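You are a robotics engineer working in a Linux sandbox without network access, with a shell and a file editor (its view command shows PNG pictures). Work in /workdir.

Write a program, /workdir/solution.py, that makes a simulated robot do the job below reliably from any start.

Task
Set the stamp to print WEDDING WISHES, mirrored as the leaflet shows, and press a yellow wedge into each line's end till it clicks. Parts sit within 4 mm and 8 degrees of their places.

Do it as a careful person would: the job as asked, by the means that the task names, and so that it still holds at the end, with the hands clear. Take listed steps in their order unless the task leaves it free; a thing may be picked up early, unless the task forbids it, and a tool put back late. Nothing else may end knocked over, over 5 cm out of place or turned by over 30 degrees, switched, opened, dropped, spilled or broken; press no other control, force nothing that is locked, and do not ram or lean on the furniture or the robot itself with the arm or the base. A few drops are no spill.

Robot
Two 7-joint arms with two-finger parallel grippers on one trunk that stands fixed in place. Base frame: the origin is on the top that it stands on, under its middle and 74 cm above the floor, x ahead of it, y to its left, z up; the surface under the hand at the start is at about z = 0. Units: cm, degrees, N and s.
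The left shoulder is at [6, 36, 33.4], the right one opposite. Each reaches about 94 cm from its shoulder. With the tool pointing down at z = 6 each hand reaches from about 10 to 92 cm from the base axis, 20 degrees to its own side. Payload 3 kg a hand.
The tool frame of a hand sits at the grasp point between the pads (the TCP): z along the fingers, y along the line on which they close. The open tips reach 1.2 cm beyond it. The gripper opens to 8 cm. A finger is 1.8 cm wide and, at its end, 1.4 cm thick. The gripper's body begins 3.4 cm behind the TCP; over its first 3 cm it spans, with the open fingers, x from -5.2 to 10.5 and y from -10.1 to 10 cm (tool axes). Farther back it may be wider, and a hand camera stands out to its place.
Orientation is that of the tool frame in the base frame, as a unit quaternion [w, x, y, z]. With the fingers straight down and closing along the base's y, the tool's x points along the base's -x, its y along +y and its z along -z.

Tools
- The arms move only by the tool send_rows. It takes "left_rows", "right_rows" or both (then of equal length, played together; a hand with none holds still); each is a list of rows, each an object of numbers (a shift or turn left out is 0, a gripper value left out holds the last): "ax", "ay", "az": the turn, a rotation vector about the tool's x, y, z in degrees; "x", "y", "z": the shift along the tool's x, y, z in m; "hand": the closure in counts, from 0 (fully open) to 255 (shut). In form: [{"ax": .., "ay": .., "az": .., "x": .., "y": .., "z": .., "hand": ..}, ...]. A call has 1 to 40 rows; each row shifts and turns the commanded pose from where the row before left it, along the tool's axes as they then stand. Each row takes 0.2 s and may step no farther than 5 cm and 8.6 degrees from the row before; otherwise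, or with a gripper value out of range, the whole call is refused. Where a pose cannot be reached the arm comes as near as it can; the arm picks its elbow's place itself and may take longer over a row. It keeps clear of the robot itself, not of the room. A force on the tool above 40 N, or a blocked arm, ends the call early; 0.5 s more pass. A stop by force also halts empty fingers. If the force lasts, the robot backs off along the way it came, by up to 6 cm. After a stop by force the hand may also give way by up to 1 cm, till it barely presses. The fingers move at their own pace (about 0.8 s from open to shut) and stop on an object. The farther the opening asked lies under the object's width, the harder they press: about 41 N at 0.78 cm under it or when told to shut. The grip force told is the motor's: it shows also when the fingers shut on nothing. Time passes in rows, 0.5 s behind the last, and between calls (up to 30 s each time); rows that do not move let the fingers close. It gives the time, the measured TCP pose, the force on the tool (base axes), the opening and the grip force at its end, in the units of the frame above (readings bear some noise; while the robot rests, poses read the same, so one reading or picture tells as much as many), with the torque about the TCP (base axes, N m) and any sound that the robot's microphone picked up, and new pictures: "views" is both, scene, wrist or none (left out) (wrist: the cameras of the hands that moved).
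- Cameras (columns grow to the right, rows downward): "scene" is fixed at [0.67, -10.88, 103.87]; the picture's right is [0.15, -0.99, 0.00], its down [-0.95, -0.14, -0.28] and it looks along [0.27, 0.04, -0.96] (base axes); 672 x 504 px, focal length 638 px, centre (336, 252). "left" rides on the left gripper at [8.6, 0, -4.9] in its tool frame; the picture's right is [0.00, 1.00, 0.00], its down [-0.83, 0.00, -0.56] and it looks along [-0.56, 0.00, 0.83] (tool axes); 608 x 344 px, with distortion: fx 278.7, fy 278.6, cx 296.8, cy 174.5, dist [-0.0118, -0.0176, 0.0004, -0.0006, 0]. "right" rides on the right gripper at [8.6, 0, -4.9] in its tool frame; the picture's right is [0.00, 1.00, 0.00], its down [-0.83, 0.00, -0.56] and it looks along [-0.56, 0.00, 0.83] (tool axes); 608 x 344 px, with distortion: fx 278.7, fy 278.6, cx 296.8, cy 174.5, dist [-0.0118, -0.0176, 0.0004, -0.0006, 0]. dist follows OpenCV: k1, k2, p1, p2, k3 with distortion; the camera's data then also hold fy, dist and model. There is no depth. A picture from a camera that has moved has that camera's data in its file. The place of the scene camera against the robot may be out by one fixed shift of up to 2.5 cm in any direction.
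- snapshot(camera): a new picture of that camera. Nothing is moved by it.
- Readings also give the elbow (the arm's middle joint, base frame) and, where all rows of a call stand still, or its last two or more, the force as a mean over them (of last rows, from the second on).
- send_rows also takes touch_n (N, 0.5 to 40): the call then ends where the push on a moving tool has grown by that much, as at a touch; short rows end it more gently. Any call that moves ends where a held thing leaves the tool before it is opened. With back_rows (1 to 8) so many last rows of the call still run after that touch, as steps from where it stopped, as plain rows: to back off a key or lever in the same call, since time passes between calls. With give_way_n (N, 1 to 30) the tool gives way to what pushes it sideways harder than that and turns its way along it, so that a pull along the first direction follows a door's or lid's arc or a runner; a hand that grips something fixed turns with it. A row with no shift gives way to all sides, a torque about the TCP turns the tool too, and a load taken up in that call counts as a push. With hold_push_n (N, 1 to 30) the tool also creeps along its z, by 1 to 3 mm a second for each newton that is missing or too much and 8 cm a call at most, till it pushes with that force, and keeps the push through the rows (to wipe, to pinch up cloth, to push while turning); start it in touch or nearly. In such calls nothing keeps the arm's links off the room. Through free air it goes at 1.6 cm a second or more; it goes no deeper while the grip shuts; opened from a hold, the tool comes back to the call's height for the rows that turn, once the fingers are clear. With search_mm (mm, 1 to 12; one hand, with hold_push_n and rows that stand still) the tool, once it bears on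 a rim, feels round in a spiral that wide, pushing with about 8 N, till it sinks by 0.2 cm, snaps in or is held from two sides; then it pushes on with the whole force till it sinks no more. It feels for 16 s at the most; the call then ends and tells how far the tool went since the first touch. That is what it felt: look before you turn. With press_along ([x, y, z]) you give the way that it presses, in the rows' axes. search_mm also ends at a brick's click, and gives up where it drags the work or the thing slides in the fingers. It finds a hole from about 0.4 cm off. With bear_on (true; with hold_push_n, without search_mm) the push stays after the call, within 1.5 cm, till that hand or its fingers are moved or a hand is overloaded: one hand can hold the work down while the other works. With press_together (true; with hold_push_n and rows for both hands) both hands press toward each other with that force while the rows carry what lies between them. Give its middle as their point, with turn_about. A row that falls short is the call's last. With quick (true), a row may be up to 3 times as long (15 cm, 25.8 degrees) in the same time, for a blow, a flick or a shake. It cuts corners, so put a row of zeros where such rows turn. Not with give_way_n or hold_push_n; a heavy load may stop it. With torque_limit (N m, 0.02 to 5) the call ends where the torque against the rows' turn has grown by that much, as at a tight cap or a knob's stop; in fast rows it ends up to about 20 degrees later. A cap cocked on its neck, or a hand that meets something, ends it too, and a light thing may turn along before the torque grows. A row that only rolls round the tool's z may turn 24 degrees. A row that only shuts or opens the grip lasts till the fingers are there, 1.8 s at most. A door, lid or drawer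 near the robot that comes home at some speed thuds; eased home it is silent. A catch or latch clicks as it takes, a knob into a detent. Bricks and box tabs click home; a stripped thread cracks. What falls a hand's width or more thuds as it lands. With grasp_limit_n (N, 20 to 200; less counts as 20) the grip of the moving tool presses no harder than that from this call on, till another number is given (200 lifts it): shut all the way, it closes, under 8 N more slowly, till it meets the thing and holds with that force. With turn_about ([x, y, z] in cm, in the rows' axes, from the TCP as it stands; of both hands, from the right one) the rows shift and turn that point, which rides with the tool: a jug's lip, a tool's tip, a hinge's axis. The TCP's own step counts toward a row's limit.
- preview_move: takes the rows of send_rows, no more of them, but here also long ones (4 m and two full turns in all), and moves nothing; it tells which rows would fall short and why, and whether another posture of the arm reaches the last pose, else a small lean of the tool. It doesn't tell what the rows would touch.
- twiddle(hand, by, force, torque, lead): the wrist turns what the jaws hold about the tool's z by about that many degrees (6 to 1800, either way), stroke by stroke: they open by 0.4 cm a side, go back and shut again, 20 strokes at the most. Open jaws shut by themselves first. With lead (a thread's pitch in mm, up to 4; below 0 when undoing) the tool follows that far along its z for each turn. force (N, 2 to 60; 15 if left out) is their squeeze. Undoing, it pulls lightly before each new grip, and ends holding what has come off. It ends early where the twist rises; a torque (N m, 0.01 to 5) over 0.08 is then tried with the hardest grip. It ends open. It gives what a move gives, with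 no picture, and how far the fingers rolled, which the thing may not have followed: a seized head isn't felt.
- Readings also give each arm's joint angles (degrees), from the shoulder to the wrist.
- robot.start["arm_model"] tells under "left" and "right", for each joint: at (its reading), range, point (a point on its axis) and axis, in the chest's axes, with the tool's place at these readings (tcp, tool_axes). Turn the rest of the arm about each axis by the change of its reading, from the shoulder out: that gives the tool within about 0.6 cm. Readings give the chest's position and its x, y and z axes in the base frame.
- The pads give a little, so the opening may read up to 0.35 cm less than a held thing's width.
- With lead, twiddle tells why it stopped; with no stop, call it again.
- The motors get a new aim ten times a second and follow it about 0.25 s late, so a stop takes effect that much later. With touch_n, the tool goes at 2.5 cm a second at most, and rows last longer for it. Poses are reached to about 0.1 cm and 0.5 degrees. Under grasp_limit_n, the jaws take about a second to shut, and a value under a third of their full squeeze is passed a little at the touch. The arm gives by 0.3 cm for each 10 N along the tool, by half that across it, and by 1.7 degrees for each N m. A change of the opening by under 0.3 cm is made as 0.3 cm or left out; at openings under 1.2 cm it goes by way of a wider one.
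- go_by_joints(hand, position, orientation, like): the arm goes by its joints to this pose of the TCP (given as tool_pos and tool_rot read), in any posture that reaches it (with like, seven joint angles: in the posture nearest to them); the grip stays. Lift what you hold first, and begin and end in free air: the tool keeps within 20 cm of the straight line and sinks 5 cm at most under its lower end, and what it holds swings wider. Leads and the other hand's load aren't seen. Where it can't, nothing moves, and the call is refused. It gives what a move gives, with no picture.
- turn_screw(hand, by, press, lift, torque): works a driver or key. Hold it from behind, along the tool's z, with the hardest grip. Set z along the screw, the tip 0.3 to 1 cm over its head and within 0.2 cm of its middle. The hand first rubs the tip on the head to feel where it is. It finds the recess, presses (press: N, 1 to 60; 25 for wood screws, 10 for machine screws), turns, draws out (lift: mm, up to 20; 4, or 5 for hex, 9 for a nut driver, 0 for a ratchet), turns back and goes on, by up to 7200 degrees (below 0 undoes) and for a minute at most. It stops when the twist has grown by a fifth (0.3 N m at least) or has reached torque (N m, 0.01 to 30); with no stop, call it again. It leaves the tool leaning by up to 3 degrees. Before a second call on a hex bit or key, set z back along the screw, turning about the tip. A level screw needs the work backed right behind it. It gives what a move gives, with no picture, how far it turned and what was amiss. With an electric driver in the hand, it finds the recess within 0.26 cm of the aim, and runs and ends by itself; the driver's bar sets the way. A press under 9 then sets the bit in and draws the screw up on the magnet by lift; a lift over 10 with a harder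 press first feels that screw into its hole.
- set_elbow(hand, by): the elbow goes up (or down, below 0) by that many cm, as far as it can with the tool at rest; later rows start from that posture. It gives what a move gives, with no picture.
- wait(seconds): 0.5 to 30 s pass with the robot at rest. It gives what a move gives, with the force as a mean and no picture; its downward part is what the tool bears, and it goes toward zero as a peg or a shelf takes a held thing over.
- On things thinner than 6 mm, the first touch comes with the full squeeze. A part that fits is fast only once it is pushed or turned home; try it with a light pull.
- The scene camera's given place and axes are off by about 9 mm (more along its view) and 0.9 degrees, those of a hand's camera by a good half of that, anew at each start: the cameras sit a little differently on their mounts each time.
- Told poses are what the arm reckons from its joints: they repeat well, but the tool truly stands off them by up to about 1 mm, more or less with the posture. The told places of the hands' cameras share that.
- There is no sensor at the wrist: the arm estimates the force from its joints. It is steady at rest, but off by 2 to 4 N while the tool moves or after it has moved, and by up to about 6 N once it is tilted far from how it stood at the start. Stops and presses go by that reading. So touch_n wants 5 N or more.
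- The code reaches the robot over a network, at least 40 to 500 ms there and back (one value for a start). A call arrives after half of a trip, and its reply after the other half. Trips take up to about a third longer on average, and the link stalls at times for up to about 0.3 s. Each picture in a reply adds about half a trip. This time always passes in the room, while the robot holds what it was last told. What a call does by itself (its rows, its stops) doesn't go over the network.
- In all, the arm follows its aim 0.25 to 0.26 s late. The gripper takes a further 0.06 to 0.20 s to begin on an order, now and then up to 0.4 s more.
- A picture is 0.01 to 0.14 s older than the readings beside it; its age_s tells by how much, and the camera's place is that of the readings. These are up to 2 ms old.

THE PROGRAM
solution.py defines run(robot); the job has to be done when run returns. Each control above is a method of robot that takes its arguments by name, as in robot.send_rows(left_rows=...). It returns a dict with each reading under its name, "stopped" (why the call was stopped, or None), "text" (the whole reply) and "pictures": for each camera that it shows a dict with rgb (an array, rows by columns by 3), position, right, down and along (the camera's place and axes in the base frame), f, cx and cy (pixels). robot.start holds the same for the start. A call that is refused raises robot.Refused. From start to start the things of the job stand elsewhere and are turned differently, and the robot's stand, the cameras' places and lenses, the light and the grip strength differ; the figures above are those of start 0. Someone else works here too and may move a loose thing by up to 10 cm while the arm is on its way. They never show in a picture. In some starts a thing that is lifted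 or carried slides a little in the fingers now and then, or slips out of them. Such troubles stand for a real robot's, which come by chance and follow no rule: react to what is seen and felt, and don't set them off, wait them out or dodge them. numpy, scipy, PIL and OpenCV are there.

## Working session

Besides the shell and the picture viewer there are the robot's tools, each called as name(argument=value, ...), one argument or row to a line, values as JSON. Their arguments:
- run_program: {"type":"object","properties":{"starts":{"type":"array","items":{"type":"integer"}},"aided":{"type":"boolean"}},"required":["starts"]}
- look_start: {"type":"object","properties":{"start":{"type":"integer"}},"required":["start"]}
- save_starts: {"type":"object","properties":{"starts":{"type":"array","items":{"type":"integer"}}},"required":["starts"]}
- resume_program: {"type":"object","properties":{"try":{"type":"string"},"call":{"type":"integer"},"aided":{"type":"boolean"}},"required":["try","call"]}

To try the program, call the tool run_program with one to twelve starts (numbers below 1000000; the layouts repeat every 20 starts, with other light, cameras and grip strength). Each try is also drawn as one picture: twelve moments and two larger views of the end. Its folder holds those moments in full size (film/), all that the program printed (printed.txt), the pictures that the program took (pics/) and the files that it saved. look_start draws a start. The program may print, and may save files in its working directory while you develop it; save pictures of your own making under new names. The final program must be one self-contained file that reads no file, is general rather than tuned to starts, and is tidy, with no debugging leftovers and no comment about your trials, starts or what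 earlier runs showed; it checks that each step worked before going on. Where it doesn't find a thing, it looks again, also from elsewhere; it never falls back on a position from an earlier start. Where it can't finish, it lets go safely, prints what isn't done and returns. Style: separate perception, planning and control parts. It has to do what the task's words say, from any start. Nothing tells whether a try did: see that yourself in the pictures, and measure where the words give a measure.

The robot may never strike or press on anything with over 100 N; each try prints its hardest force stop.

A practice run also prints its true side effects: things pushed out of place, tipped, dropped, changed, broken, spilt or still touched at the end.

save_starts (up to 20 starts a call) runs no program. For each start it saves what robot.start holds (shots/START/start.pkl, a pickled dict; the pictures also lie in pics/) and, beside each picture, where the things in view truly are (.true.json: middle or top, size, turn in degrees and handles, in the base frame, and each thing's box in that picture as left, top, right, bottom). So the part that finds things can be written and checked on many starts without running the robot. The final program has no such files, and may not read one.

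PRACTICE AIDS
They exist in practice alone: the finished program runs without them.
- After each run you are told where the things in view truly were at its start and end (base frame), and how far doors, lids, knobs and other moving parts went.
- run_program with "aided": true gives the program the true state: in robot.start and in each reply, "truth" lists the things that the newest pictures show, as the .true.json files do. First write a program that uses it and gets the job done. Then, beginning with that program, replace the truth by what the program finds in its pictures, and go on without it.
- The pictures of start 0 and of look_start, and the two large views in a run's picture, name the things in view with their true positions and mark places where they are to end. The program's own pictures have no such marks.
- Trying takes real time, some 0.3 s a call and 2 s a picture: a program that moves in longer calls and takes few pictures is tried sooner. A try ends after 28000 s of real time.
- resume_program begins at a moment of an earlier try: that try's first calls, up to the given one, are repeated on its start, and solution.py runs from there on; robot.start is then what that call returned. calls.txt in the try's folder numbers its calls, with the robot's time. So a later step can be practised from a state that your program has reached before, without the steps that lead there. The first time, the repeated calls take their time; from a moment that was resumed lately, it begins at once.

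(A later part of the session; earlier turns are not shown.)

```bash
cd /workdir; n=$(grep -n "passed its limit" runs/022_start101/log.txt | head -1 | cut -d: -f1); sed -n "$((n+76)),$((n+135))p" runs/022_start101/log.txt | cut -c1-190 | grep -v "locate_seated"; grep -n "^639\|^ *639" runs/022_start101/calls.txt | cut -c1-600; echo; echo "releases after wedge presses, all recent runs:"; for f in runs/02[012]_start*/log.txt; do awk -v f=$f '/> press  /{p=1} /> press_with/{p=0;q=1} p&&!q&&/ o2\.[6-9]| o3\./{print substr(f,6,12), prev, "|", $0; p=0} /> take/{q=0} {prev=$0}' $f; done | sed -E 's/ +#[0-9]+ t[0-9.]+ [lr] [0-9]+r//g; s/ j\[[^]]*\] de[0-9]+//g' | cut -c1-170 | head -70
```

```text
      #690 t1171.5 l 4r [38.55, -12.53, 8.53, -69.22, 0.06] o2.18 F[-0.1, 0.3, -1.1] j[44, 29, 11, 119, -10, 33, -7] de3 pop  
> set_down  [28.0, -6.0, 2.32, -60.0, 0.0]
      #691 t1173.5 l 5r [27.99, -5.96, 7.49, -60.1, -0.0] o2.18 F[-0.2, 0.6, -0.6] j[50, 18, 11, 142, -9, 21, 9] de2   
      #692 t1175.0 l 3r [28.05, -6.02, 3.72, -60.1, 0.06] o2.18 F[0.4, 0.7, -1.1] j[52, 24, 8, 140, -12, 16, 11] de3   
      #693 t1177.0 l 4r [28.05, -6.07, 2.31, -60.1, -0.0] o2.18 F[-1.1, 0.7, -1.3] j[52, 26, 8, 139, -13, 15, 12] de3  stopped in row 4 (left hand): the force on the tool changed by as much 
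      #694 t1178.3 l 1r [28.06, -6.07, 2.3, -60.1, -0.0] o3.07 F[-1.1, 0.9, -1.2] j[52, 26, 8, 139, -13, 15, 12] de3   
      #695 t1180.2 l 5r [28.04, -6.02, 7.46, -60.1, -0.0] o3.07 F[-0.3, -0.3, -0.5] j[49, 18, 11, 142, -10, 21, 9] de2   
      #696 t1181.2 l 1r [27.98, -5.99, 8.41, -60.16, 0.06] o3.07 F[-0.3, 0.3, -2.1] j[49, 16, 12, 142, -9, 22, 9] de2   
  = choose  left wedge[28.05, -6.06, 0.9] turn[0.0, 0.0, -60.1] s0.00 [28.25, -6.41, 2.35, -60.1, 0.0] > [38.64, -12.76, 4.15, -70.13, 0.0] seats=True [0.1s]
> take  left wedge[28.05, -6.06, 0.9] turn[0.0, 0.0, -60.1] s0.00 [28.25, -6.41, 2.35, -60.1, 0.0] > [38.64, -12.76, 4.15, -70.13, 0.0] seats=True
      #698 t1182.9 l 1r [28.26, -6.37, 7.44, -60.1, -0.0] o3.07 F[0.3, -1.7, -1.3] j[49, 18, 11, 141, -10, 22, 9] de2   
      #699 t1184.0 l 1r [28.26, -6.37, 7.43, -60.1, -0.0] o3.07 F[0.6, -1.5, -1.4] j[49, 18, 11, 141, -10, 22, 9] de2   
    view94 left held None
  = locate_loose view94 wedge[28.07, -6.29, 0.9] turn[0.0, 0.0, -59.3] s0.72 [0.0s]
      #700 t1185.8 l 2r [28.32, -6.72, 4.88, -59.08, 0.06] o3.07 F[-0.2, -0.1, -0.8] j[51, 23, 10, 139, -12, 19, 12] de2   
      #701 t1188.1 l 7r [28.32, -6.7, 2.22, -59.08, 0.06] o3.07 F[-0.5, -0.6, -0.5] j[52, 27, 8, 138, -14, 16, 13] de3   
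      #702 t1189.4 l 1r [28.3, -6.67, 2.17, -59.08, 0.06] o2.14 F[-0.1, -0.3, -1.1] j[52, 27, 8, 138, -14, 15, 13] de3   
      #703 t1191.3 l 5r [28.28, -6.65, 7.39, -59.08, 0.06] o2.14 F[0.4, -0.4, -1.2] j[49, 19, 12, 140, -10, 22, 10] de2   
> seat  wedge[-6.3, 2.06, 2.7] turn[0.0, 0.0, 0.0] s0.00
      #704 t1193.2 l 5r [38.96, -13.42, 8.38, -69.8, -0.04] o2.14 F[0.1, -0.3, -0.9] j[43, 30, 13, 117, -11, 34, -6] de3   
      #705 t1194.4 l 1r [38.94, -13.42, 8.4, -70.3, 0.03] o2.14 F[0.8, 0.5, -0.6] j[43, 30, 13, 117, -11, 34, -6] de3   
    view95 left held wedge[0.45, -0.0, 1.39] turn[180.0, -0.0, 0.0] s0.00
  = track_holder  True [0.0s]
  = locate_held view95 wedge[0.43, -0.07, 1.36] turn[-180.0, 0.0, -0.0] s0.95 [0.1s]
> insert  wedge[-6.3, 2.06, 2.7] turn[0.0, 0.0, 0.0] s0.00 0.70
      #706 t1196.0 l 2r [38.87, -13.94, 6.98, -69.8, -0.06] o2.14 F[0.3, -0.2, 0.6] j[45, 32, 12, 116, -12, 32, -5] de3   
      #707 t1197.8 l 5r [38.85, -13.96, 5.14, -69.8, -0.06] o2.14 F[0.7, -0.2, -1.0] j[45, 35, 11, 116, -13, 31, -4] de3   
      #708 t1199.3 l 3r [38.71, -13.24, 5.13, -69.8, -0.04] o2.14 F[0.7, -0.3, -1.0] j[44, 34, 12, 117, -13, 30, -5] de4   
      #709 t1200.4 l 1r [38.61, -13.29, 5.11, -69.8, -0.04] o2.14 F[1.4, 0.8, -0.8] j[44, 34, 12, 117, -13, 30, -5] de3   
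      #710 t1201.6 l 1r [38.64, -13.31, 5.21, -69.8, -0.06] o2.14 F[1.2, 0.8, -1.2] j[45, 34, 11, 117, -13, 30, -4] de3   
      #711 t1203.1 l 3r [38.62, -13.32, 4.1, -69.8, -0.06] o2.14 F[0.3, -0.3, -0.2] j[45, 35, 11, 117, -14, 29, -4] de3   
> press  4.06 1
      #712 t1204.5 l 2r [38.65, -13.35, 4.07, -69.8, -0.06] o2.14 F[-0.9, 1.0, 6.2] j[45, 36, 11, 116, -14, 29, -4] de3   
      #713 t1205.6 l 1r [38.66, -13.37, 4.06, -69.8, -0.15] o2.14 F[-1.3, 1.5, 10.6] j[45, 36, 11, 116, -14, 29, -4] de3   
      #714 t1206.8 l 2r [38.65, -13.34, 3.96, -69.8, -0.03] o2.14 F[-2.2, 2.3, 13.6] j[45, 36, 11, 116, -14, 29, -4] de3 snap  
      #715 t1207.9 l 1r [38.66, -13.35, 3.96, -69.8, -0.06] o2.14 F[-2.7, 3.7, 17.7] j[45, 36, 11, 116, -14, 29, -4] de3   
      #716 t1209.2 l 2r [38.67, -13.36, 3.94, -69.8, -0.06] o2.14 F[-4.3, 5.6, 22.3] j[45, 36, 11, 116, -14, 29, -4] de3   
      #717 t1210.3 l 1r [38.66, -13.36, 3.94, -69.8, -0.31] o2.14 F[0.4, -1.6, 4.1] j[45, 36, 11, 116, -14, 29, -4] de3   
      #718 t1212.0 l 1r [38.65, -13.35, 3.94, -69.8, -0.31] o2.72 F[-0.6, -0.7, 1.6] j[45, 36, 11, 117, -14, 29, -4] de3   
      #719 t1213.7 l 4r [38.65, -13.22, 8.39, -69.8, 0.2] o2.72 F[0.2, 0.0, -2.2] j[44, 30, 13, 118, -12, 34, -5] de3   
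      #720 t1214.9 l 1r [38.67, -13.23, 8.36, -69.8, 0.2] o2.72 F[0.4, 0.0, -2.0] j[44, 30, 13, 118, -12, 34, -5] de3   
    view96 left held None
  = track_holder  True [0.0s]
> press_with_tips  wedge[-6.3, 2.06, 2.7] turn[0.0, 0.0, 0.0] s0.00
      #721 t1216.7 l 1r [38.72, -13.38, 9.14, -69.8, 0.2] o0.0 F[0.3, 0.2, -1.2] j[44, 29, 13, 118, -12, 34, -5] de3   
      #722 t1218.0 l 2r [38.57, -13.48, 6.17, -69.8, -0.29] o0.0 F[0.7, -0.7, -0.8] j[44, 33, 12, 117, -12, 31, -5] de4   
      #723 t1220.0 l 4r [38.6, -13.4, 4.84, -69.8, -0.29] o0.0 F[0.8, -0.3, 1.6] j[44, 35, 12, 117, -13, 30, -5] de4  stopped in row 4 (left hand): the force on the tool changed by as much a
> press  4.96 1
      #724 t1221.3 l 2r [38.6, -13.4, 4.83, -69.8, -0.29] o0.0 F[-0.3, 0.8, 5.7] j[44, 35, 12, 117, -13, 30, -5] de4   
      #725 t1222.5 l 2r [38.61, -13.41, 4.83, -69.8, -0.13] o0.0 F[-1.4, 2.5, 10.2] j[44, 35, 12, 117, -13, 30, -4] de4   
      #726 t1223.8 l 2r [38.61, -13.42, 4.83, -69.8, -0.23] o0.0 F[-2.5, 4.0, 14.7] j[44, 35, 12, 117, -13, 30, -4] de4   
      #727 t1224.9 l 1r [38.62, -13.44, 4.82, -69.8, -0.23] o0.0 F[-3.8, 6.1, 19.3] j[44, 35, 12, 117, -13, 30, -4] de4   
      #728 t1226.2 l 2r [38.64, -13.45, 4.82, -69.8, -0.23] o0.0 F[-5.0, 7.8, 23.6] j[44, 35, 12, 117, -13, 30, -4] de4   
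      #729 t1227.3 l 1r [38.65, -13.46, 4.83, -69.8, -0.13] o0.0 F[-0.5, 1.7, 6.6] j[44, 35, 12, 117, -13, 30, -4] de4   
      #730 t1229.0 l 4r [38.57, -13.41, 9.14, -69.8, -0.29] o0.0 F[-0.2, 0.1, -1.0] j[43, 29, 14, 118, -11, 34, -6] de3   
      #731 t1230.9 l 5r [36.45, 4.03, 16.28, -42.45, -0.3] o0.0 F[0.5, 0.0, -0.2] j[35, -1, 11, 149, 0, 32, 4] de0   
      #732 t1233.0 l 5r [34.32, 21.38, 23.44, -14.93, -0.26] o0.0 F[-0.2, -0.4, -0.8] j[24, -34, 3, 167, 3, 47, 10] de1   
      #733 t1234.8 l 5r [32.11, 38.63, 30.65, 12.52, -0.2] o0.0 F[-0.5, -0.2, -0.2] j[2, -56, -8, 167, -7, 68, 13] de4   
      #734 t1236.7 l 5r [29.92, 56.03, 37.89, 40.13, -0.06] o0.0 F[0.3, -0.8, -0.1] j[-15, -49, -20, 151, -15, 76, 15] de10   
639:639 1083.8 s send_rows

releases after wedge presses, all recent runs:
020_start116 [38.82, -7.91, 4.21, 19.58, -0.36] o2.08 F[2.1, 0.8, 7.5]    | [38.81, -7.92, 4.21, 19.45, -0.25] o2.68 F[-0.1, -0.2, 1.3]   
020_start116 [36.53, -4.47, 4.05, -159.49, 0.13] o2.12 F[0.7, 2.2, 4.8]    | [36.53, -4.47, 4.05, -159.61, 0.13] o2.72 F[-0.8, 0.0, 0.4]   
020_start221 > take  right wedge[40.01, 11.11, 1.32] turn[-0.0, -0.0, -88.6] s0.81 [40.02, 10.71, 2.77, 91.38, 0.0] > [41.34, -11.38, 4.15, 109.33, 0.0] seats=True | [32.
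020_start222 [32.0, 8.94, 4.31, 85.86, -0.58] o2.08 F[2.0, 3.5, 4.2]    | [31.97, 8.95, 4.16, 86.19, -0.33] o2.69 F[0.7, 1.6, 0.7]   
020_start222 [27.81, 8.29, 4.25, 85.54, 0.01] o2.08 F[1.3, 0.4, 5.1]    | [27.82, 8.27, 4.13, 85.54, 0.01] o2.69 F[1.6, 2.5, 1.3]   
020_start224 > take  left wedge[29.03, -32.57, 1.3] turn[0.0, 0.0, 89.3] s0.99 [29.02, -32.97, 2.75, -90.68, 0.0] > [25.65, -11.91, 4.15, -146.39, 0.0] seats=True | [25.7
020_start224 [25.52, -11.96, 4.14, -146.65, -0.1] o2.14 F[0.5, -1.5, 4.1]    | [25.52, -11.95, 4.13, -146.65, -0.1] o2.72 F[1.0, -0.8, -1.9]   
020_start225 [32.62, 0.02, 4.22, -143.89, -0.07] o2.09 F[-0.9, -1.9, 6.1]    | [32.61, 0.04, 4.21, -143.89, -0.04] o2.69 F[-0.1, 0.0, 1.2]   
020_start225 [35.8, -2.69, 4.3, 35.28, -0.58] o2.09 F[1.2, -1.0, 6.0]    | [35.79, -2.7, 4.3, 35.28, -0.58] o2.69 F[0.2, 0.1, 1.1]   
020_start227 > take  right wedge[42.95, 21.6, 1.3] turn[0.0, 0.0, 90.2] s0.99 [42.95, 21.2, 2.75, 90.18, 0.0] > [34.42, -5.57, 4.15, 34.23, 0.0] seats=True | [33.13, -36.
020_start228 [37.0, -30.04, 2.14, -240.1, -0.31] o1.73 F[-2.5, -0.1, -1.3]    | [37.0, -30.04, 2.13, -240.1, -0.31] o2.62 F[-2.5, -0.1, -1.3]   
020_start229 > take  right wedge[34.0, 6.11, 1.3] turn[-0.0, 0.0, -89.9] s0.00 [34.0, 6.51, 2.75, 90.11, 0.0] > [32.65, -5.99, 4.15, 11.84, 0.0] seats=True | [34.01, 6.5,
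020_start230 [21.95, -8.12, 4.19, -136.67, 0.17] o2.11 F[-0.5, -1.2, 4.5]    | [21.94, -8.12, 4.18, -136.67, 0.21] o2.72 F[-0.7, -1.0, -0.4]   
020_start230 [25.43, -10.53, 4.27, -136.42, -0.04] o2.08 F[0.8, -2.0, 5.9]    | [25.43, -10.53, 4.26, -136.42, -0.0] o2.69 F[0.7, -0.4, 0.9]   
020_start231 [23.66, -6.16, 4.18, -183.32, 0.11] o2.11 F[0.5, 4.8, 7.9]    | [23.66, -6.15, 4.18, -183.32, 0.0] o2.7 F[1.8, 1.7, -1.2]   
020_start231 [24.42, -10.41, 4.16, -183.09, 0.24] o2.11 F[0.1, 0.8, 6.0]    | [24.42, -10.4, 4.15, -183.09, 0.24] o2.7 F[1.8, 0.9, 0.9]   
020_start327 > take  right wedge[42.86, 21.59, 1.3] turn[0.0, 0.0, 91.1] s0.99 [42.86, 21.19, 2.75, 91.1, 0.0] > [34.14, -5.38, 4.15, 33.43, 0.0] seats=True | [33.14, -36
021_start400 [42.06, -13.18, 4.16, -174.16, 0.22] o2.11 F[-0.7, -1.1, 5.6]    | [42.06, -13.18, 4.15, -174.16, 0.11] o2.73 F[-1.5, -0.9, 1.7]   
021_start400 > take  right wedge[44.64, 12.49, 1.28] turn[0.0, 0.0, -108.4] s0.81 [44.77, 12.87, 2.73, 71.59, 0.0] > [40.73, -9.42, 4.15, 4.66, 0.0] seats=True | [33.67, 
021_start400 [40.87, -9.35, 4.23, 4.7, -0.24] o2.08 F[1.6, 0.0, 3.5]    | [40.88, -9.35, 4.23, 4.7, -0.24] o2.7 F[-1.0, 0.4, -1.1]   
021_start401 [37.84, -13.9, 4.13, -71.04, -0.05] o2.12 F[-2.3, 3.5, 5.7]    | [37.84, -13.9, 4.12, -71.04, -0.05] o2.74 F[-0.9, 1.1, 0.8]   
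021_start401 > take  right wedge[43.4, 14.68, 1.3] turn[0.0, 0.0, 92.2] s1.00 [43.41, 14.28, 2.75, 92.2, 0.0] > [41.31, -11.64, 4.15, 109.11, 0.0] seats=True | [33.35, -3
021_start401 [41.47, -11.73, 4.2, 109.12, -0.35] o2.11 F[-1.6, -0.4, 7.3]    | [41.47, -11.74, 4.18, 109.12, -0.35] o2.72 F[0.8, 1.0, 0.9]   
021_start402 [31.91, 9.26, 4.17, 85.38, -0.01] o2.09 F[-0.7, -0.5, 5.2]    | [31.9, 9.25, 4.16, 85.38, -0.16] o2.69 F[0.1, -1.9, 0.3]   
021_start402 > take  right wedge[39.96, -3.04, 0.9] turn[-0.0, 0.0, 90.3] s0.00 [39.96, -2.64, 2.35, 90.34, 0.0] > [27.76, 8.47, 4.15, 85.38, 0.0] seats=True | [33.31, -3
021_start402 [27.8, 8.61, 4.17, 85.22, -0.24] o2.1 F[-0.4, 0.1, 7.0]    | [27.79, 8.59, 4.16, 85.22, -0.4] o2.7 F[-0.4, -2.0, 0.9]   
021_start403 [32.66, -0.48, 4.3, -85.06, -0.0] o2.08 F[2.1, -1.5, 4.7]    | [32.66, -0.47, 4.29, -85.06, -0.0] o2.67 F[1.5, 0.9, 0.9]   
021_start403 > take  right wedge[24.93, 9.0, 0.9] turn[0.0, 0.0, 89.7] s0.00 [24.93, 8.6, 2.35, 89.66, 0.0] > [36.55, 0.91, 4.15, 94.85, 0.0] seats=True | [25.01, 8.64, 7
021_start403 [36.71, 0.77, 4.27, 94.94, -0.32] o2.08 F[-0.9, -2.3, 7.8]    | [36.71, 0.77, 4.26, 94.94, -0.32] o2.67 F[0.5, -0.6, 1.9]   
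021_start404 [22.5, -8.85, 4.23, -145.92, 0.04] o2.08 F[-1.9, -0.2, 5.1]    | [22.5, -8.85, 4.22, -145.92, -0.03] o2.69 F[-0.4, 0.4, 0.1]   
021_start404 > take  left wedge[28.93, -32.51, 1.3] turn[0.0, 0.0, 89.5] s0.96 [28.93, -32.91, 2.75, -90.46, 0.0] > [25.56, -11.68, 4.15, -146.14, 0.0] seats=True | [25.6
021_start404 [25.53, -11.8, 4.07, -145.81, -0.13] o2.11 F[-6.0, -0.1, 3.4]    | [25.53, -11.8, 4.06, -145.81, -0.06] o2.7 F[-4.5, 0.9, -0.9]   
021_start405 [32.82, -0.13, 4.21, -142.55, -0.11] o2.08 F[-2.4, 1.2, 6.9]    | [32.82, -0.12, 4.21, -142.55, -0.07] o2.67 F[-1.6, 0.9, -1.2]   
021_start405 > take  right wedge[43.09, 26.44, 1.3] turn[0.0, 0.0, 90.4] s0.99 [43.09, 26.04, 2.75, 90.36, 0.0] > [36.13, -2.9, 4.15, 36.97, 0.0] seats=True | [32.66, -39
021_start405 [36.07, -2.8, 4.14, 37.92, 0.07] o2.11 F[-1.3, -3.7, 5.1]    | [36.08, -2.8, 4.14, 37.92, 0.07] o2.71 F[0.7, -1.1, 0.3]   
021_start406 [33.74, 1.47, 4.2, -107.5, 0.05] o2.07 F[1.1, 0.7, 6.0]    | [33.73, 1.48, 4.2, -107.5, 0.12] o2.67 F[1.5, 1.9, 0.7]   
021_start406 > take  right wedge[24.89, 5.99, 0.9] turn[-0.0, 0.0, 90.1] s0.00 [24.89, 5.59, 2.35, 90.1, 0.0] > [37.83, 1.18, 4.15, 72.28, 0.0] seats=True | [32.0, -39.55
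021_start406 [37.84, 0.96, 4.21, 71.61, 0.04] o2.07 F[-5.1, -4.4, 11.7]    | [37.82, 0.96, 4.2, 71.61, 0.04] o2.69 F[-2.2, -0.6, 0.6]   
021_start412 [25.59, -15.61, 4.14, -85.22, -0.33] o2.1 F[-0.3, 0.9, 6.9]    | [25.59, -15.61, 4.13, -85.22, -0.25] o2.7 F[0.1, 0.6, 0.7]   
021_start412 > take  left wedge[43.04, 16.52, 1.3] turn[0.0, 0.0, 89.7] s1.00 [43.04, 16.12, 2.75, -90.34, 0.0] > [29.62, -14.16, 4.15, -85.17, 0.0] seats=True | [34.38, 
021_start412 [29.63, -14.24, 4.3, -85.22, -0.25] o2.08 F[0.3, -0.4, 5.6]    | [29.63, -14.24, 4.29, -85.06, -0.42] o2.67 F[0.7, -0.1, 1.6]   
021_start413 [31.3, -7.08, 4.2, -60.93, 0.21] o2.12 F[-2.3, 0.5, 7.0]    | [31.3, -7.08, 4.19, -60.77, 0.06] o2.73 F[-1.1, 0.5, 2.8]   
021_start413 > take  left wedge[34.08, 0.0, 0.9] turn[-0.0, -0.0, 90.0] s0.00 [34.08, 0.4, 2.35, -90.0, 0.0] > [28.16, -9.97, 4.15, -61.09, 0.0] seats=True | [34.14, 0.42
021_start413 [28.26, -10.04, 4.18, -60.93, -0.26] o2.12 F[-2.1, 2.8, 9.2]    | [28.26, -10.04, 4.17, -60.93, -0.26] o2.73 F[-0.8, 0.1, 2.9]   
021_start416 [38.71, -7.94, 4.24, 19.45, -0.42] o2.07 F[2.5, -0.5, 4.3]    | [38.7, -7.94, 4.23, 19.45, -0.42] o2.69 F[-0.1, -1.3, -0.2]   
021_start416 > take  right wedge[37.05, 2.96, 0.9] turn[-0.0, -0.0, 90.0] s0.00 [37.05, 3.36, 2.35, 90.0, 0.0] > [36.14, -4.34, 4.15, 19.4, 0.0] seats=True | [31.94, -39.
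021_start416 [36.25, -4.45, 4.26, 19.11, -0.28] o2.07 F[2.3, -0.1, 5.6]    | [36.24, -4.46, 4.25, 19.11, -0.28] o2.69 F[-0.2, -1.0, 0.1]   
021_start419 [35.77, 3.12, 4.12, -164.83, -0.02] o2.11 F[-0.3, -3.0, 4.3]    | [35.77, 3.13, 4.12, -164.83, -0.0] o2.72 F[0.5, -1.9, -0.6]   
021_start419 > take  right wedge[42.99, 26.45, 1.3] turn[0.0, 0.0, 89.9] s1.00 [42.99, 26.85, 2.75, 89.86, 0.0] > [33.75, 6.75, 4.15, 15.09, 0.0] seats=True | [32.65, -39
021_start419 [33.76, 6.82, 4.17, 15.29, -0.02] o2.09 F[-0.3, -1.4, 6.3]    | [33.76, 6.82, 4.17, 15.17, -0.11] o2.68 F[2.0, -1.3, -0.8]   
022_start101 [38.74, -12.89, 3.94, -69.64, -0.57] o2.14 F[0.4, -1.9, 2.6]    | [38.74, -12.91, 3.94, -69.64, -0.0] o3.14 F[-0.5, -0.1, -0.9]  stopped in row 1 (left hand)
022_start101 [38.66, -13.36, 3.94, -69.8, -0.31] o2.14 F[0.4, -1.6, 4.1]    | [38.65, -13.35, 3.94, -69.8, -0.31] o2.72 F[-0.6, -0.7, 1.6]   
022_start101 > take  right wedge[43.31, 14.71, 1.3] turn[0.0, 0.0, 92.3] s1.00 [43.33, 14.31, 2.75, 92.27, 0.0] > [42.12, -11.01, 4.15, 110.12, 0.0] seats=True | [33.31, 
022_start101 [42.41, -11.11, 4.26, 109.63, 0.16] o2.11 F[-3.3, -0.3, 6.0]    | [42.41, -11.11, 4.25, 109.54, 0.19] o2.69 F[-1.7, 1.1, 0.4]   
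022_start102 [29.74, 13.12, 4.23, 86.19, -0.01] o2.09 F[-1.0, -0.4, 7.0]    | [29.74, 13.12, 4.21, 86.19, -0.01] o2.7 F[-0.5, -1.4, 0.9]   
022_start102 > take  right wedge[37.16, -0.03, 0.9] turn[0.0, -0.0, 90.0] s0.00 [37.16, 0.37, 2.35, 90.0, 0.0] > [25.56, 12.31, 4.15, 85.98, 0.0] seats=True | [31.86, -39
022_start102 [25.61, 12.56, 4.21, 85.79, -0.01] o2.09 F[-1.0, -0.5, 5.7]    | [25.6, 12.55, 4.2, 85.79, -0.08] o2.7 F[-1.2, -1.2, -1.3]   
022_start103 [37.77, -0.31, 4.27, -84.16, -0.1] o2.08 F[0.8, 0.4, 3.1]    | [37.74, -0.24, 4.17, -84.16, 0.39] o2.68 F[-0.5, 1.9, 0.4]   
022_start103 > take  right wedge[30.98, 3.09, 0.9] turn[-0.0, 0.0, 89.7] s0.00 [30.97, 2.69, 2.35, 89.66, 0.0] > [41.84, 1.14, 4.15, 95.6, 0.0] seats=True | [30.94, 2.68,
022_start103 [41.74, 1.18, 4.24, 94.94, -0.16] o2.08 F[-2.3, -2.3, 6.9]    | [41.72, 1.18, 4.22, 94.94, -0.16] o2.68 F[-0.6, -2.5, 0.9]   
022_start112 [24.79, -17.81, 4.21, -85.22, -0.08] o2.08 F[0.5, -0.5, 3.7]    | [24.79, -17.8, 4.2, -85.22, -0.0] o2.66 F[-0.1, -0.3, -0.8]   
022_start112 > take  left wedge[43.11, 16.51, 1.3] turn[0.0, 0.0, 89.5] s1.00 [43.11, 16.11, 2.75, -90.45, 0.0] > [28.93, -16.47, 4.15, -85.34, 0.0] seats=True | [34.03, 
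022_start112 [28.83, -16.61, 4.24, -85.54, -0.01] o2.08 F[0.5, -0.6, 3.7]    | [28.82, -16.61, 4.22, -85.54, 0.16] o2.66 F[0.4, 0.0, -0.9]   
022_start113 [32.35, -0.33, 4.29, 121.43, -0.26] o2.09 F[-2.9, 1.5, 4.8]    | [32.35, -0.33, 4.29, 121.43, -0.26] o2.69 F[-2.1, -0.3, 0.4]   
022_start113 > take  left wedge[25.08, -18.01, 0.9] turn[-0.0, -0.0, 90.0] s0.00 [25.08, -17.61, 2.35, -89.97, 0.0] > [29.39, -3.32, 4.15, -58.77, 0.0] seats=True | [25.1
022_start113 [29.5, -3.28, 4.06, -59.49, -0.24] o2.11 F[-3.4, 0.4, 4.9]    | [29.5, -3.27, 4.05, -59.49, -0.34] o2.71 F[-1.7, -1.8, -0.1]   
022_start114 [21.79, 8.91, 4.16, 152.34, 0.06] o2.1 F[-0.6, 2.6, 5.4]    | [21.79, 8.9, 4.14, 152.34, 0.06] o2.7 F[-0.4, 1.7, 0.3]   
022_start114 > take  right wedge[40.01, -3.02, 0.9] turn[-0.0, 0.0, 90.0] s0.00 [40.01, -2.62, 2.35, 90.0, 0.0] > [20.83, 4.73, 4.15, 152.4, 0.0] seats=True | [33.29, -38
022_start114 [20.74, 4.88, 4.26, 151.98, -0.08] o2.07 F[-1.1, -0.9, 6.5]    | [20.74, 4.88, 4.25, 152.12, -0.08] o2.67 F[0.4, 1.2, 0.0]   
022_start115 [33.56, -9.5, 4.23, -132.1, 0.05] o2.09 F[0.3, -1.3, 6.2]    | [33.55, -9.5, 4.23, -132.1, 0.05] o2.69 F[1.8, -0.5, 2.2]   
```

```bash
cd /workdir; for s in 221 229 327; do echo "== $s"; grep -A22 "> insert  wedge" runs/020_start$s/log.txt | sed -E 's/ +#[0-9]+ t[0-9.]+ / /; s/ j\[[^]]*\] de[0-9]+//' | cut -c1-120 | grep -v "view\|track" | head -22; done; echo; echo "force at each snap:"; grep -h " snap" runs/02[012]_start*/log.txt | sed -E 's/.* o([0-9.]+) F\[[^,]*, [^,]*, ([^]]*)\].*/\1 \2/' | awk '{k=($1<1)?"tips":"hand"; a[k]=a[k]" "$2} END{for(k in a)print k,a[k]}'
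```

```text
== 221
> insert  wedge[-6.3, 2.06, 2.7] turn[0.0, 0.0, 0.0] s0.00 0.70
 l 2r [37.98, -14.29, 7.1, -70.78, -0.32] o2.14 F[-0.2, 0.1, 1.7]   
 l 5r [37.95, -14.34, 5.29, -70.78, -0.32] o2.14 F[-0.4, 0.4, 1.3]   
 l 3r [37.79, -13.71, 5.34, -70.3, 0.13] o2.14 F[0.5, 0.2, 0.2]   
 l 3r [37.79, -13.7, 4.25, -70.3, 0.13] o2.14 F[-0.4, 0.2, 1.8]   
SKIP PRESS
 l 1r [37.78, -13.69, 4.24, -70.3, 0.13] o2.74 F[-0.3, 0.3, 0.7]   
 l 4r [37.78, -13.63, 8.72, -70.3, 0.13] o2.74 F[-0.5, -0.8, -1.1]   
 l 1r [37.79, -13.65, 8.72, -70.3, 0.13] o2.74 F[-0.6, -0.8, -1.0]   
> press_with_tips  wedge[-6.3, 2.06, 2.7] turn[0.0, 0.0, 0.0] s0.00
 l 1r [37.8, -13.79, 9.27, -70.3, 0.13] o0.0 F[-0.2, -0.3, -1.2]   
 l 3r [37.83, -13.71, 6.24, -70.3, -0.16] o0.0 F[-0.3, -0.6, 0.9]   
 l 4r [37.85, -13.73, 4.99, -70.3, -0.16] o0.0 F[-0.2, 0.4, 1.3]  stopped in row 4 (left hand): the force on the tool ch
> press  5.06
 l 2r [37.86, -13.75, 4.98, -70.3, -0.16] o0.0 F[-0.7, 1.5, 4.9]   
 l 2r [37.85, -13.75, 4.97, -70.3, -0.16] o0.0 F[0.0, 2.9, 9.0]   
 l 1r [37.87, -13.77, 4.95, -70.37, -0.07] o0.0 F[-2.6, 4.8, 14.0]   
 l 2r [37.85, -13.77, 4.83, -70.3, -0.16] o0.0 F[-1.9, 6.4, 17.4] snap  
 l 1r [37.86, -13.78, 4.83, -70.3, -0.16] o0.0 F[-2.4, 7.6, 21.2]   
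 l 1r [37.85, -13.78, 4.84, -70.3, -0.25] o0.0 F[1.1, 0.3, 7.2]   
--
> insert  wedge[-5.4, -2.06, 2.7] turn[0.0, 0.0, 0.0] s0.00 0.70
== 229
> insert  wedge[-6.3, 2.06, 2.7] turn[0.0, 0.0, 0.0] s0.00 0.70
 l 2r [34.93, -9.73, 6.95, 11.93, 0.1] o2.11 F[-0.8, -1.9, 0.8]   
 l 5r [34.93, -9.69, 5.26, 11.93, 0.1] o2.11 F[0.7, -1.3, 0.6]   
 l 3r [34.27, -9.89, 5.2, 11.93, -0.33] o2.11 F[1.4, -1.8, -1.2]   
 l 1r [34.29, -9.88, 5.15, 11.93, 0.22] o2.11 F[0.3, -0.9, -0.4]   
 l 1r [34.26, -9.8, 5.22, 11.93, -0.07] o2.11 F[0.9, -1.1, 0.4]   
 l 1r [34.15, -9.82, 5.21, 11.93, 0.1] o2.11 F[1.3, -1.4, 0.5]   
 l 1r [34.39, -9.83, 5.19, 11.93, 0.22] o2.11 F[-0.4, -0.7, 1.0]   
 l 3r [34.33, -9.88, 4.18, 11.93, 0.22] o2.11 F[-0.2, -0.5, 1.8]   
SKIP PRESS
 l 1r [34.33, -9.88, 4.17, 11.93, 0.1] o2.71 F[-0.2, -0.7, 1.8]   
 l 4r [34.33, -9.83, 8.61, 11.93, 0.22] o2.71 F[0.7, -1.0, -0.5]   
 l 1r [34.33, -9.85, 8.6, 11.93, 0.1] o2.71 F[0.7, -0.9, -0.4]   
> press_with_tips  wedge[-6.3, 2.06, 2.7] turn[0.0, 0.0, 0.0] s0.00
 l 1r [34.43, -9.89, 9.16, 11.93, 0.1] o0.0 F[1.9, -0.6, -0.3]   
 l 2r [34.47, -9.79, 6.25, 11.93, 0.1] o0.0 F[-0.8, -1.0, 0.8]   
 l 4r [34.45, -9.84, 4.93, 11.93, 0.22] o0.0 F[-0.1, -1.0, 0.1]  stopped in row 4 (left hand): the force on the tool cha
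> press  5.01
 l 2r [34.47, -9.85, 4.92, 11.93, 0.22] o0.0 F[-0.7, 0.4, 4.3]   
 l 2r [34.45, -9.86, 4.91, 11.93, -0.23] o0.0 F[-2.1, 3.4, 9.1]   
--
> insert  wedge[-5.4, -2.06, 2.7] turn[0.0, 0.0, 0.0] s0.00 0.70
== 327
> insert  wedge[-6.3, 2.06, 2.7] turn[0.0, 0.0, 0.0] s0.00 0.70
 l 2r [30.54, -2.95, 7.04, -146.54, 0.03] o2.08 F[-3.0, 1.6, 0.1]   
 l 5r [30.59, -2.89, 5.24, -146.54, 0.03] o2.08 F[-3.4, 1.5, -0.2]   
 l 3r [31.15, -2.51, 5.22, -146.53, -0.24] o2.08 F[-3.2, 0.4, -1.2]   
 l 1r [31.15, -2.51, 5.2, -146.65, 0.14] o2.08 F[-2.5, 1.0, -1.4]   
 l 1r [31.06, -2.4, 5.26, -146.65, 0.14] o2.08 F[-2.8, -0.3, -1.5]   
 l 1r [31.18, -2.49, 5.25, -146.54, 0.03] o2.08 F[-3.4, 0.4, 0.1]   
 l 1r [31.06, -2.51, 5.25, -146.65, 0.14] o2.08 F[-3.1, 0.5, -0.3]   
 l 3r [31.14, -2.49, 4.28, -146.65, 0.0] o2.08 F[-2.5, -0.9, 2.7]   
SKIP PRESS
 l 1r [31.11, -2.46, 4.11, -146.65, 0.11] o2.68 F[-2.7, 0.3, 0.8]   
 l 4r [31.09, -2.42, 8.59, -146.65, 0.0] o2.68 F[-3.4, 1.7, -1.6]   
 l 1r [31.08, -2.43, 8.58, -146.65, 0.0] o2.68 F[-3.4, 1.6, -1.6]   
> press_with_tips  wedge[-6.3, 2.06, 2.7] turn[0.0, 0.0, 0.0] s0.00
 l 1r [30.99, -2.5, 9.12, -146.65, 0.0] o0.0 F[-3.1, 1.8, -0.3]   
 l 2r [31.01, -2.49, 6.21, -146.65, 0.0] o0.0 F[-3.2, 0.9, 0.4]   
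 l 4r [31.02, -2.48, 4.89, -146.65, 0.11] o0.0 F[-3.3, 0.3, 0.4]  stopped in row 4 (left hand): the force on the tool ch
> press  5.00
 l 2r [31.03, -2.48, 4.87, -146.65, 0.11] o0.0 F[-4.3, 1.7, 5.3]   
 l 2r [31.03, -2.49, 4.86, -146.65, 0.11] o0.0 F[-5.5, 3.4, 10.7]   
--
> insert  wedge[-5.4, -2.06, 2.7] turn[0.0, 0.0, 0.0] s0.00 0.70

force at each snap:
tips  17.4 14.9 17.8 20.2 10.9 18.9 13.8 18.3 17.2 13.1 15.6
hand  15.9 15.7 17.3 14.9 16.8 17.6 15.0 16.5 16.1 15.6 18.1 19.1 12.8 18.6 17.0 17.4 15.7 15.5 18.2 16.4 14.6 16.4 17.7 17.5 19.3 17.3 15.4 18.4 19.0 12.2 14.1 12.5 13.2 17.9 13.6 15.7 15.0 14.8 13.2 17.0 13.3 13.2 14.5 15.3 13.7 17.4 17.4 16.4 18.1 16.7 13.0 12.9 13.8 15.6
```

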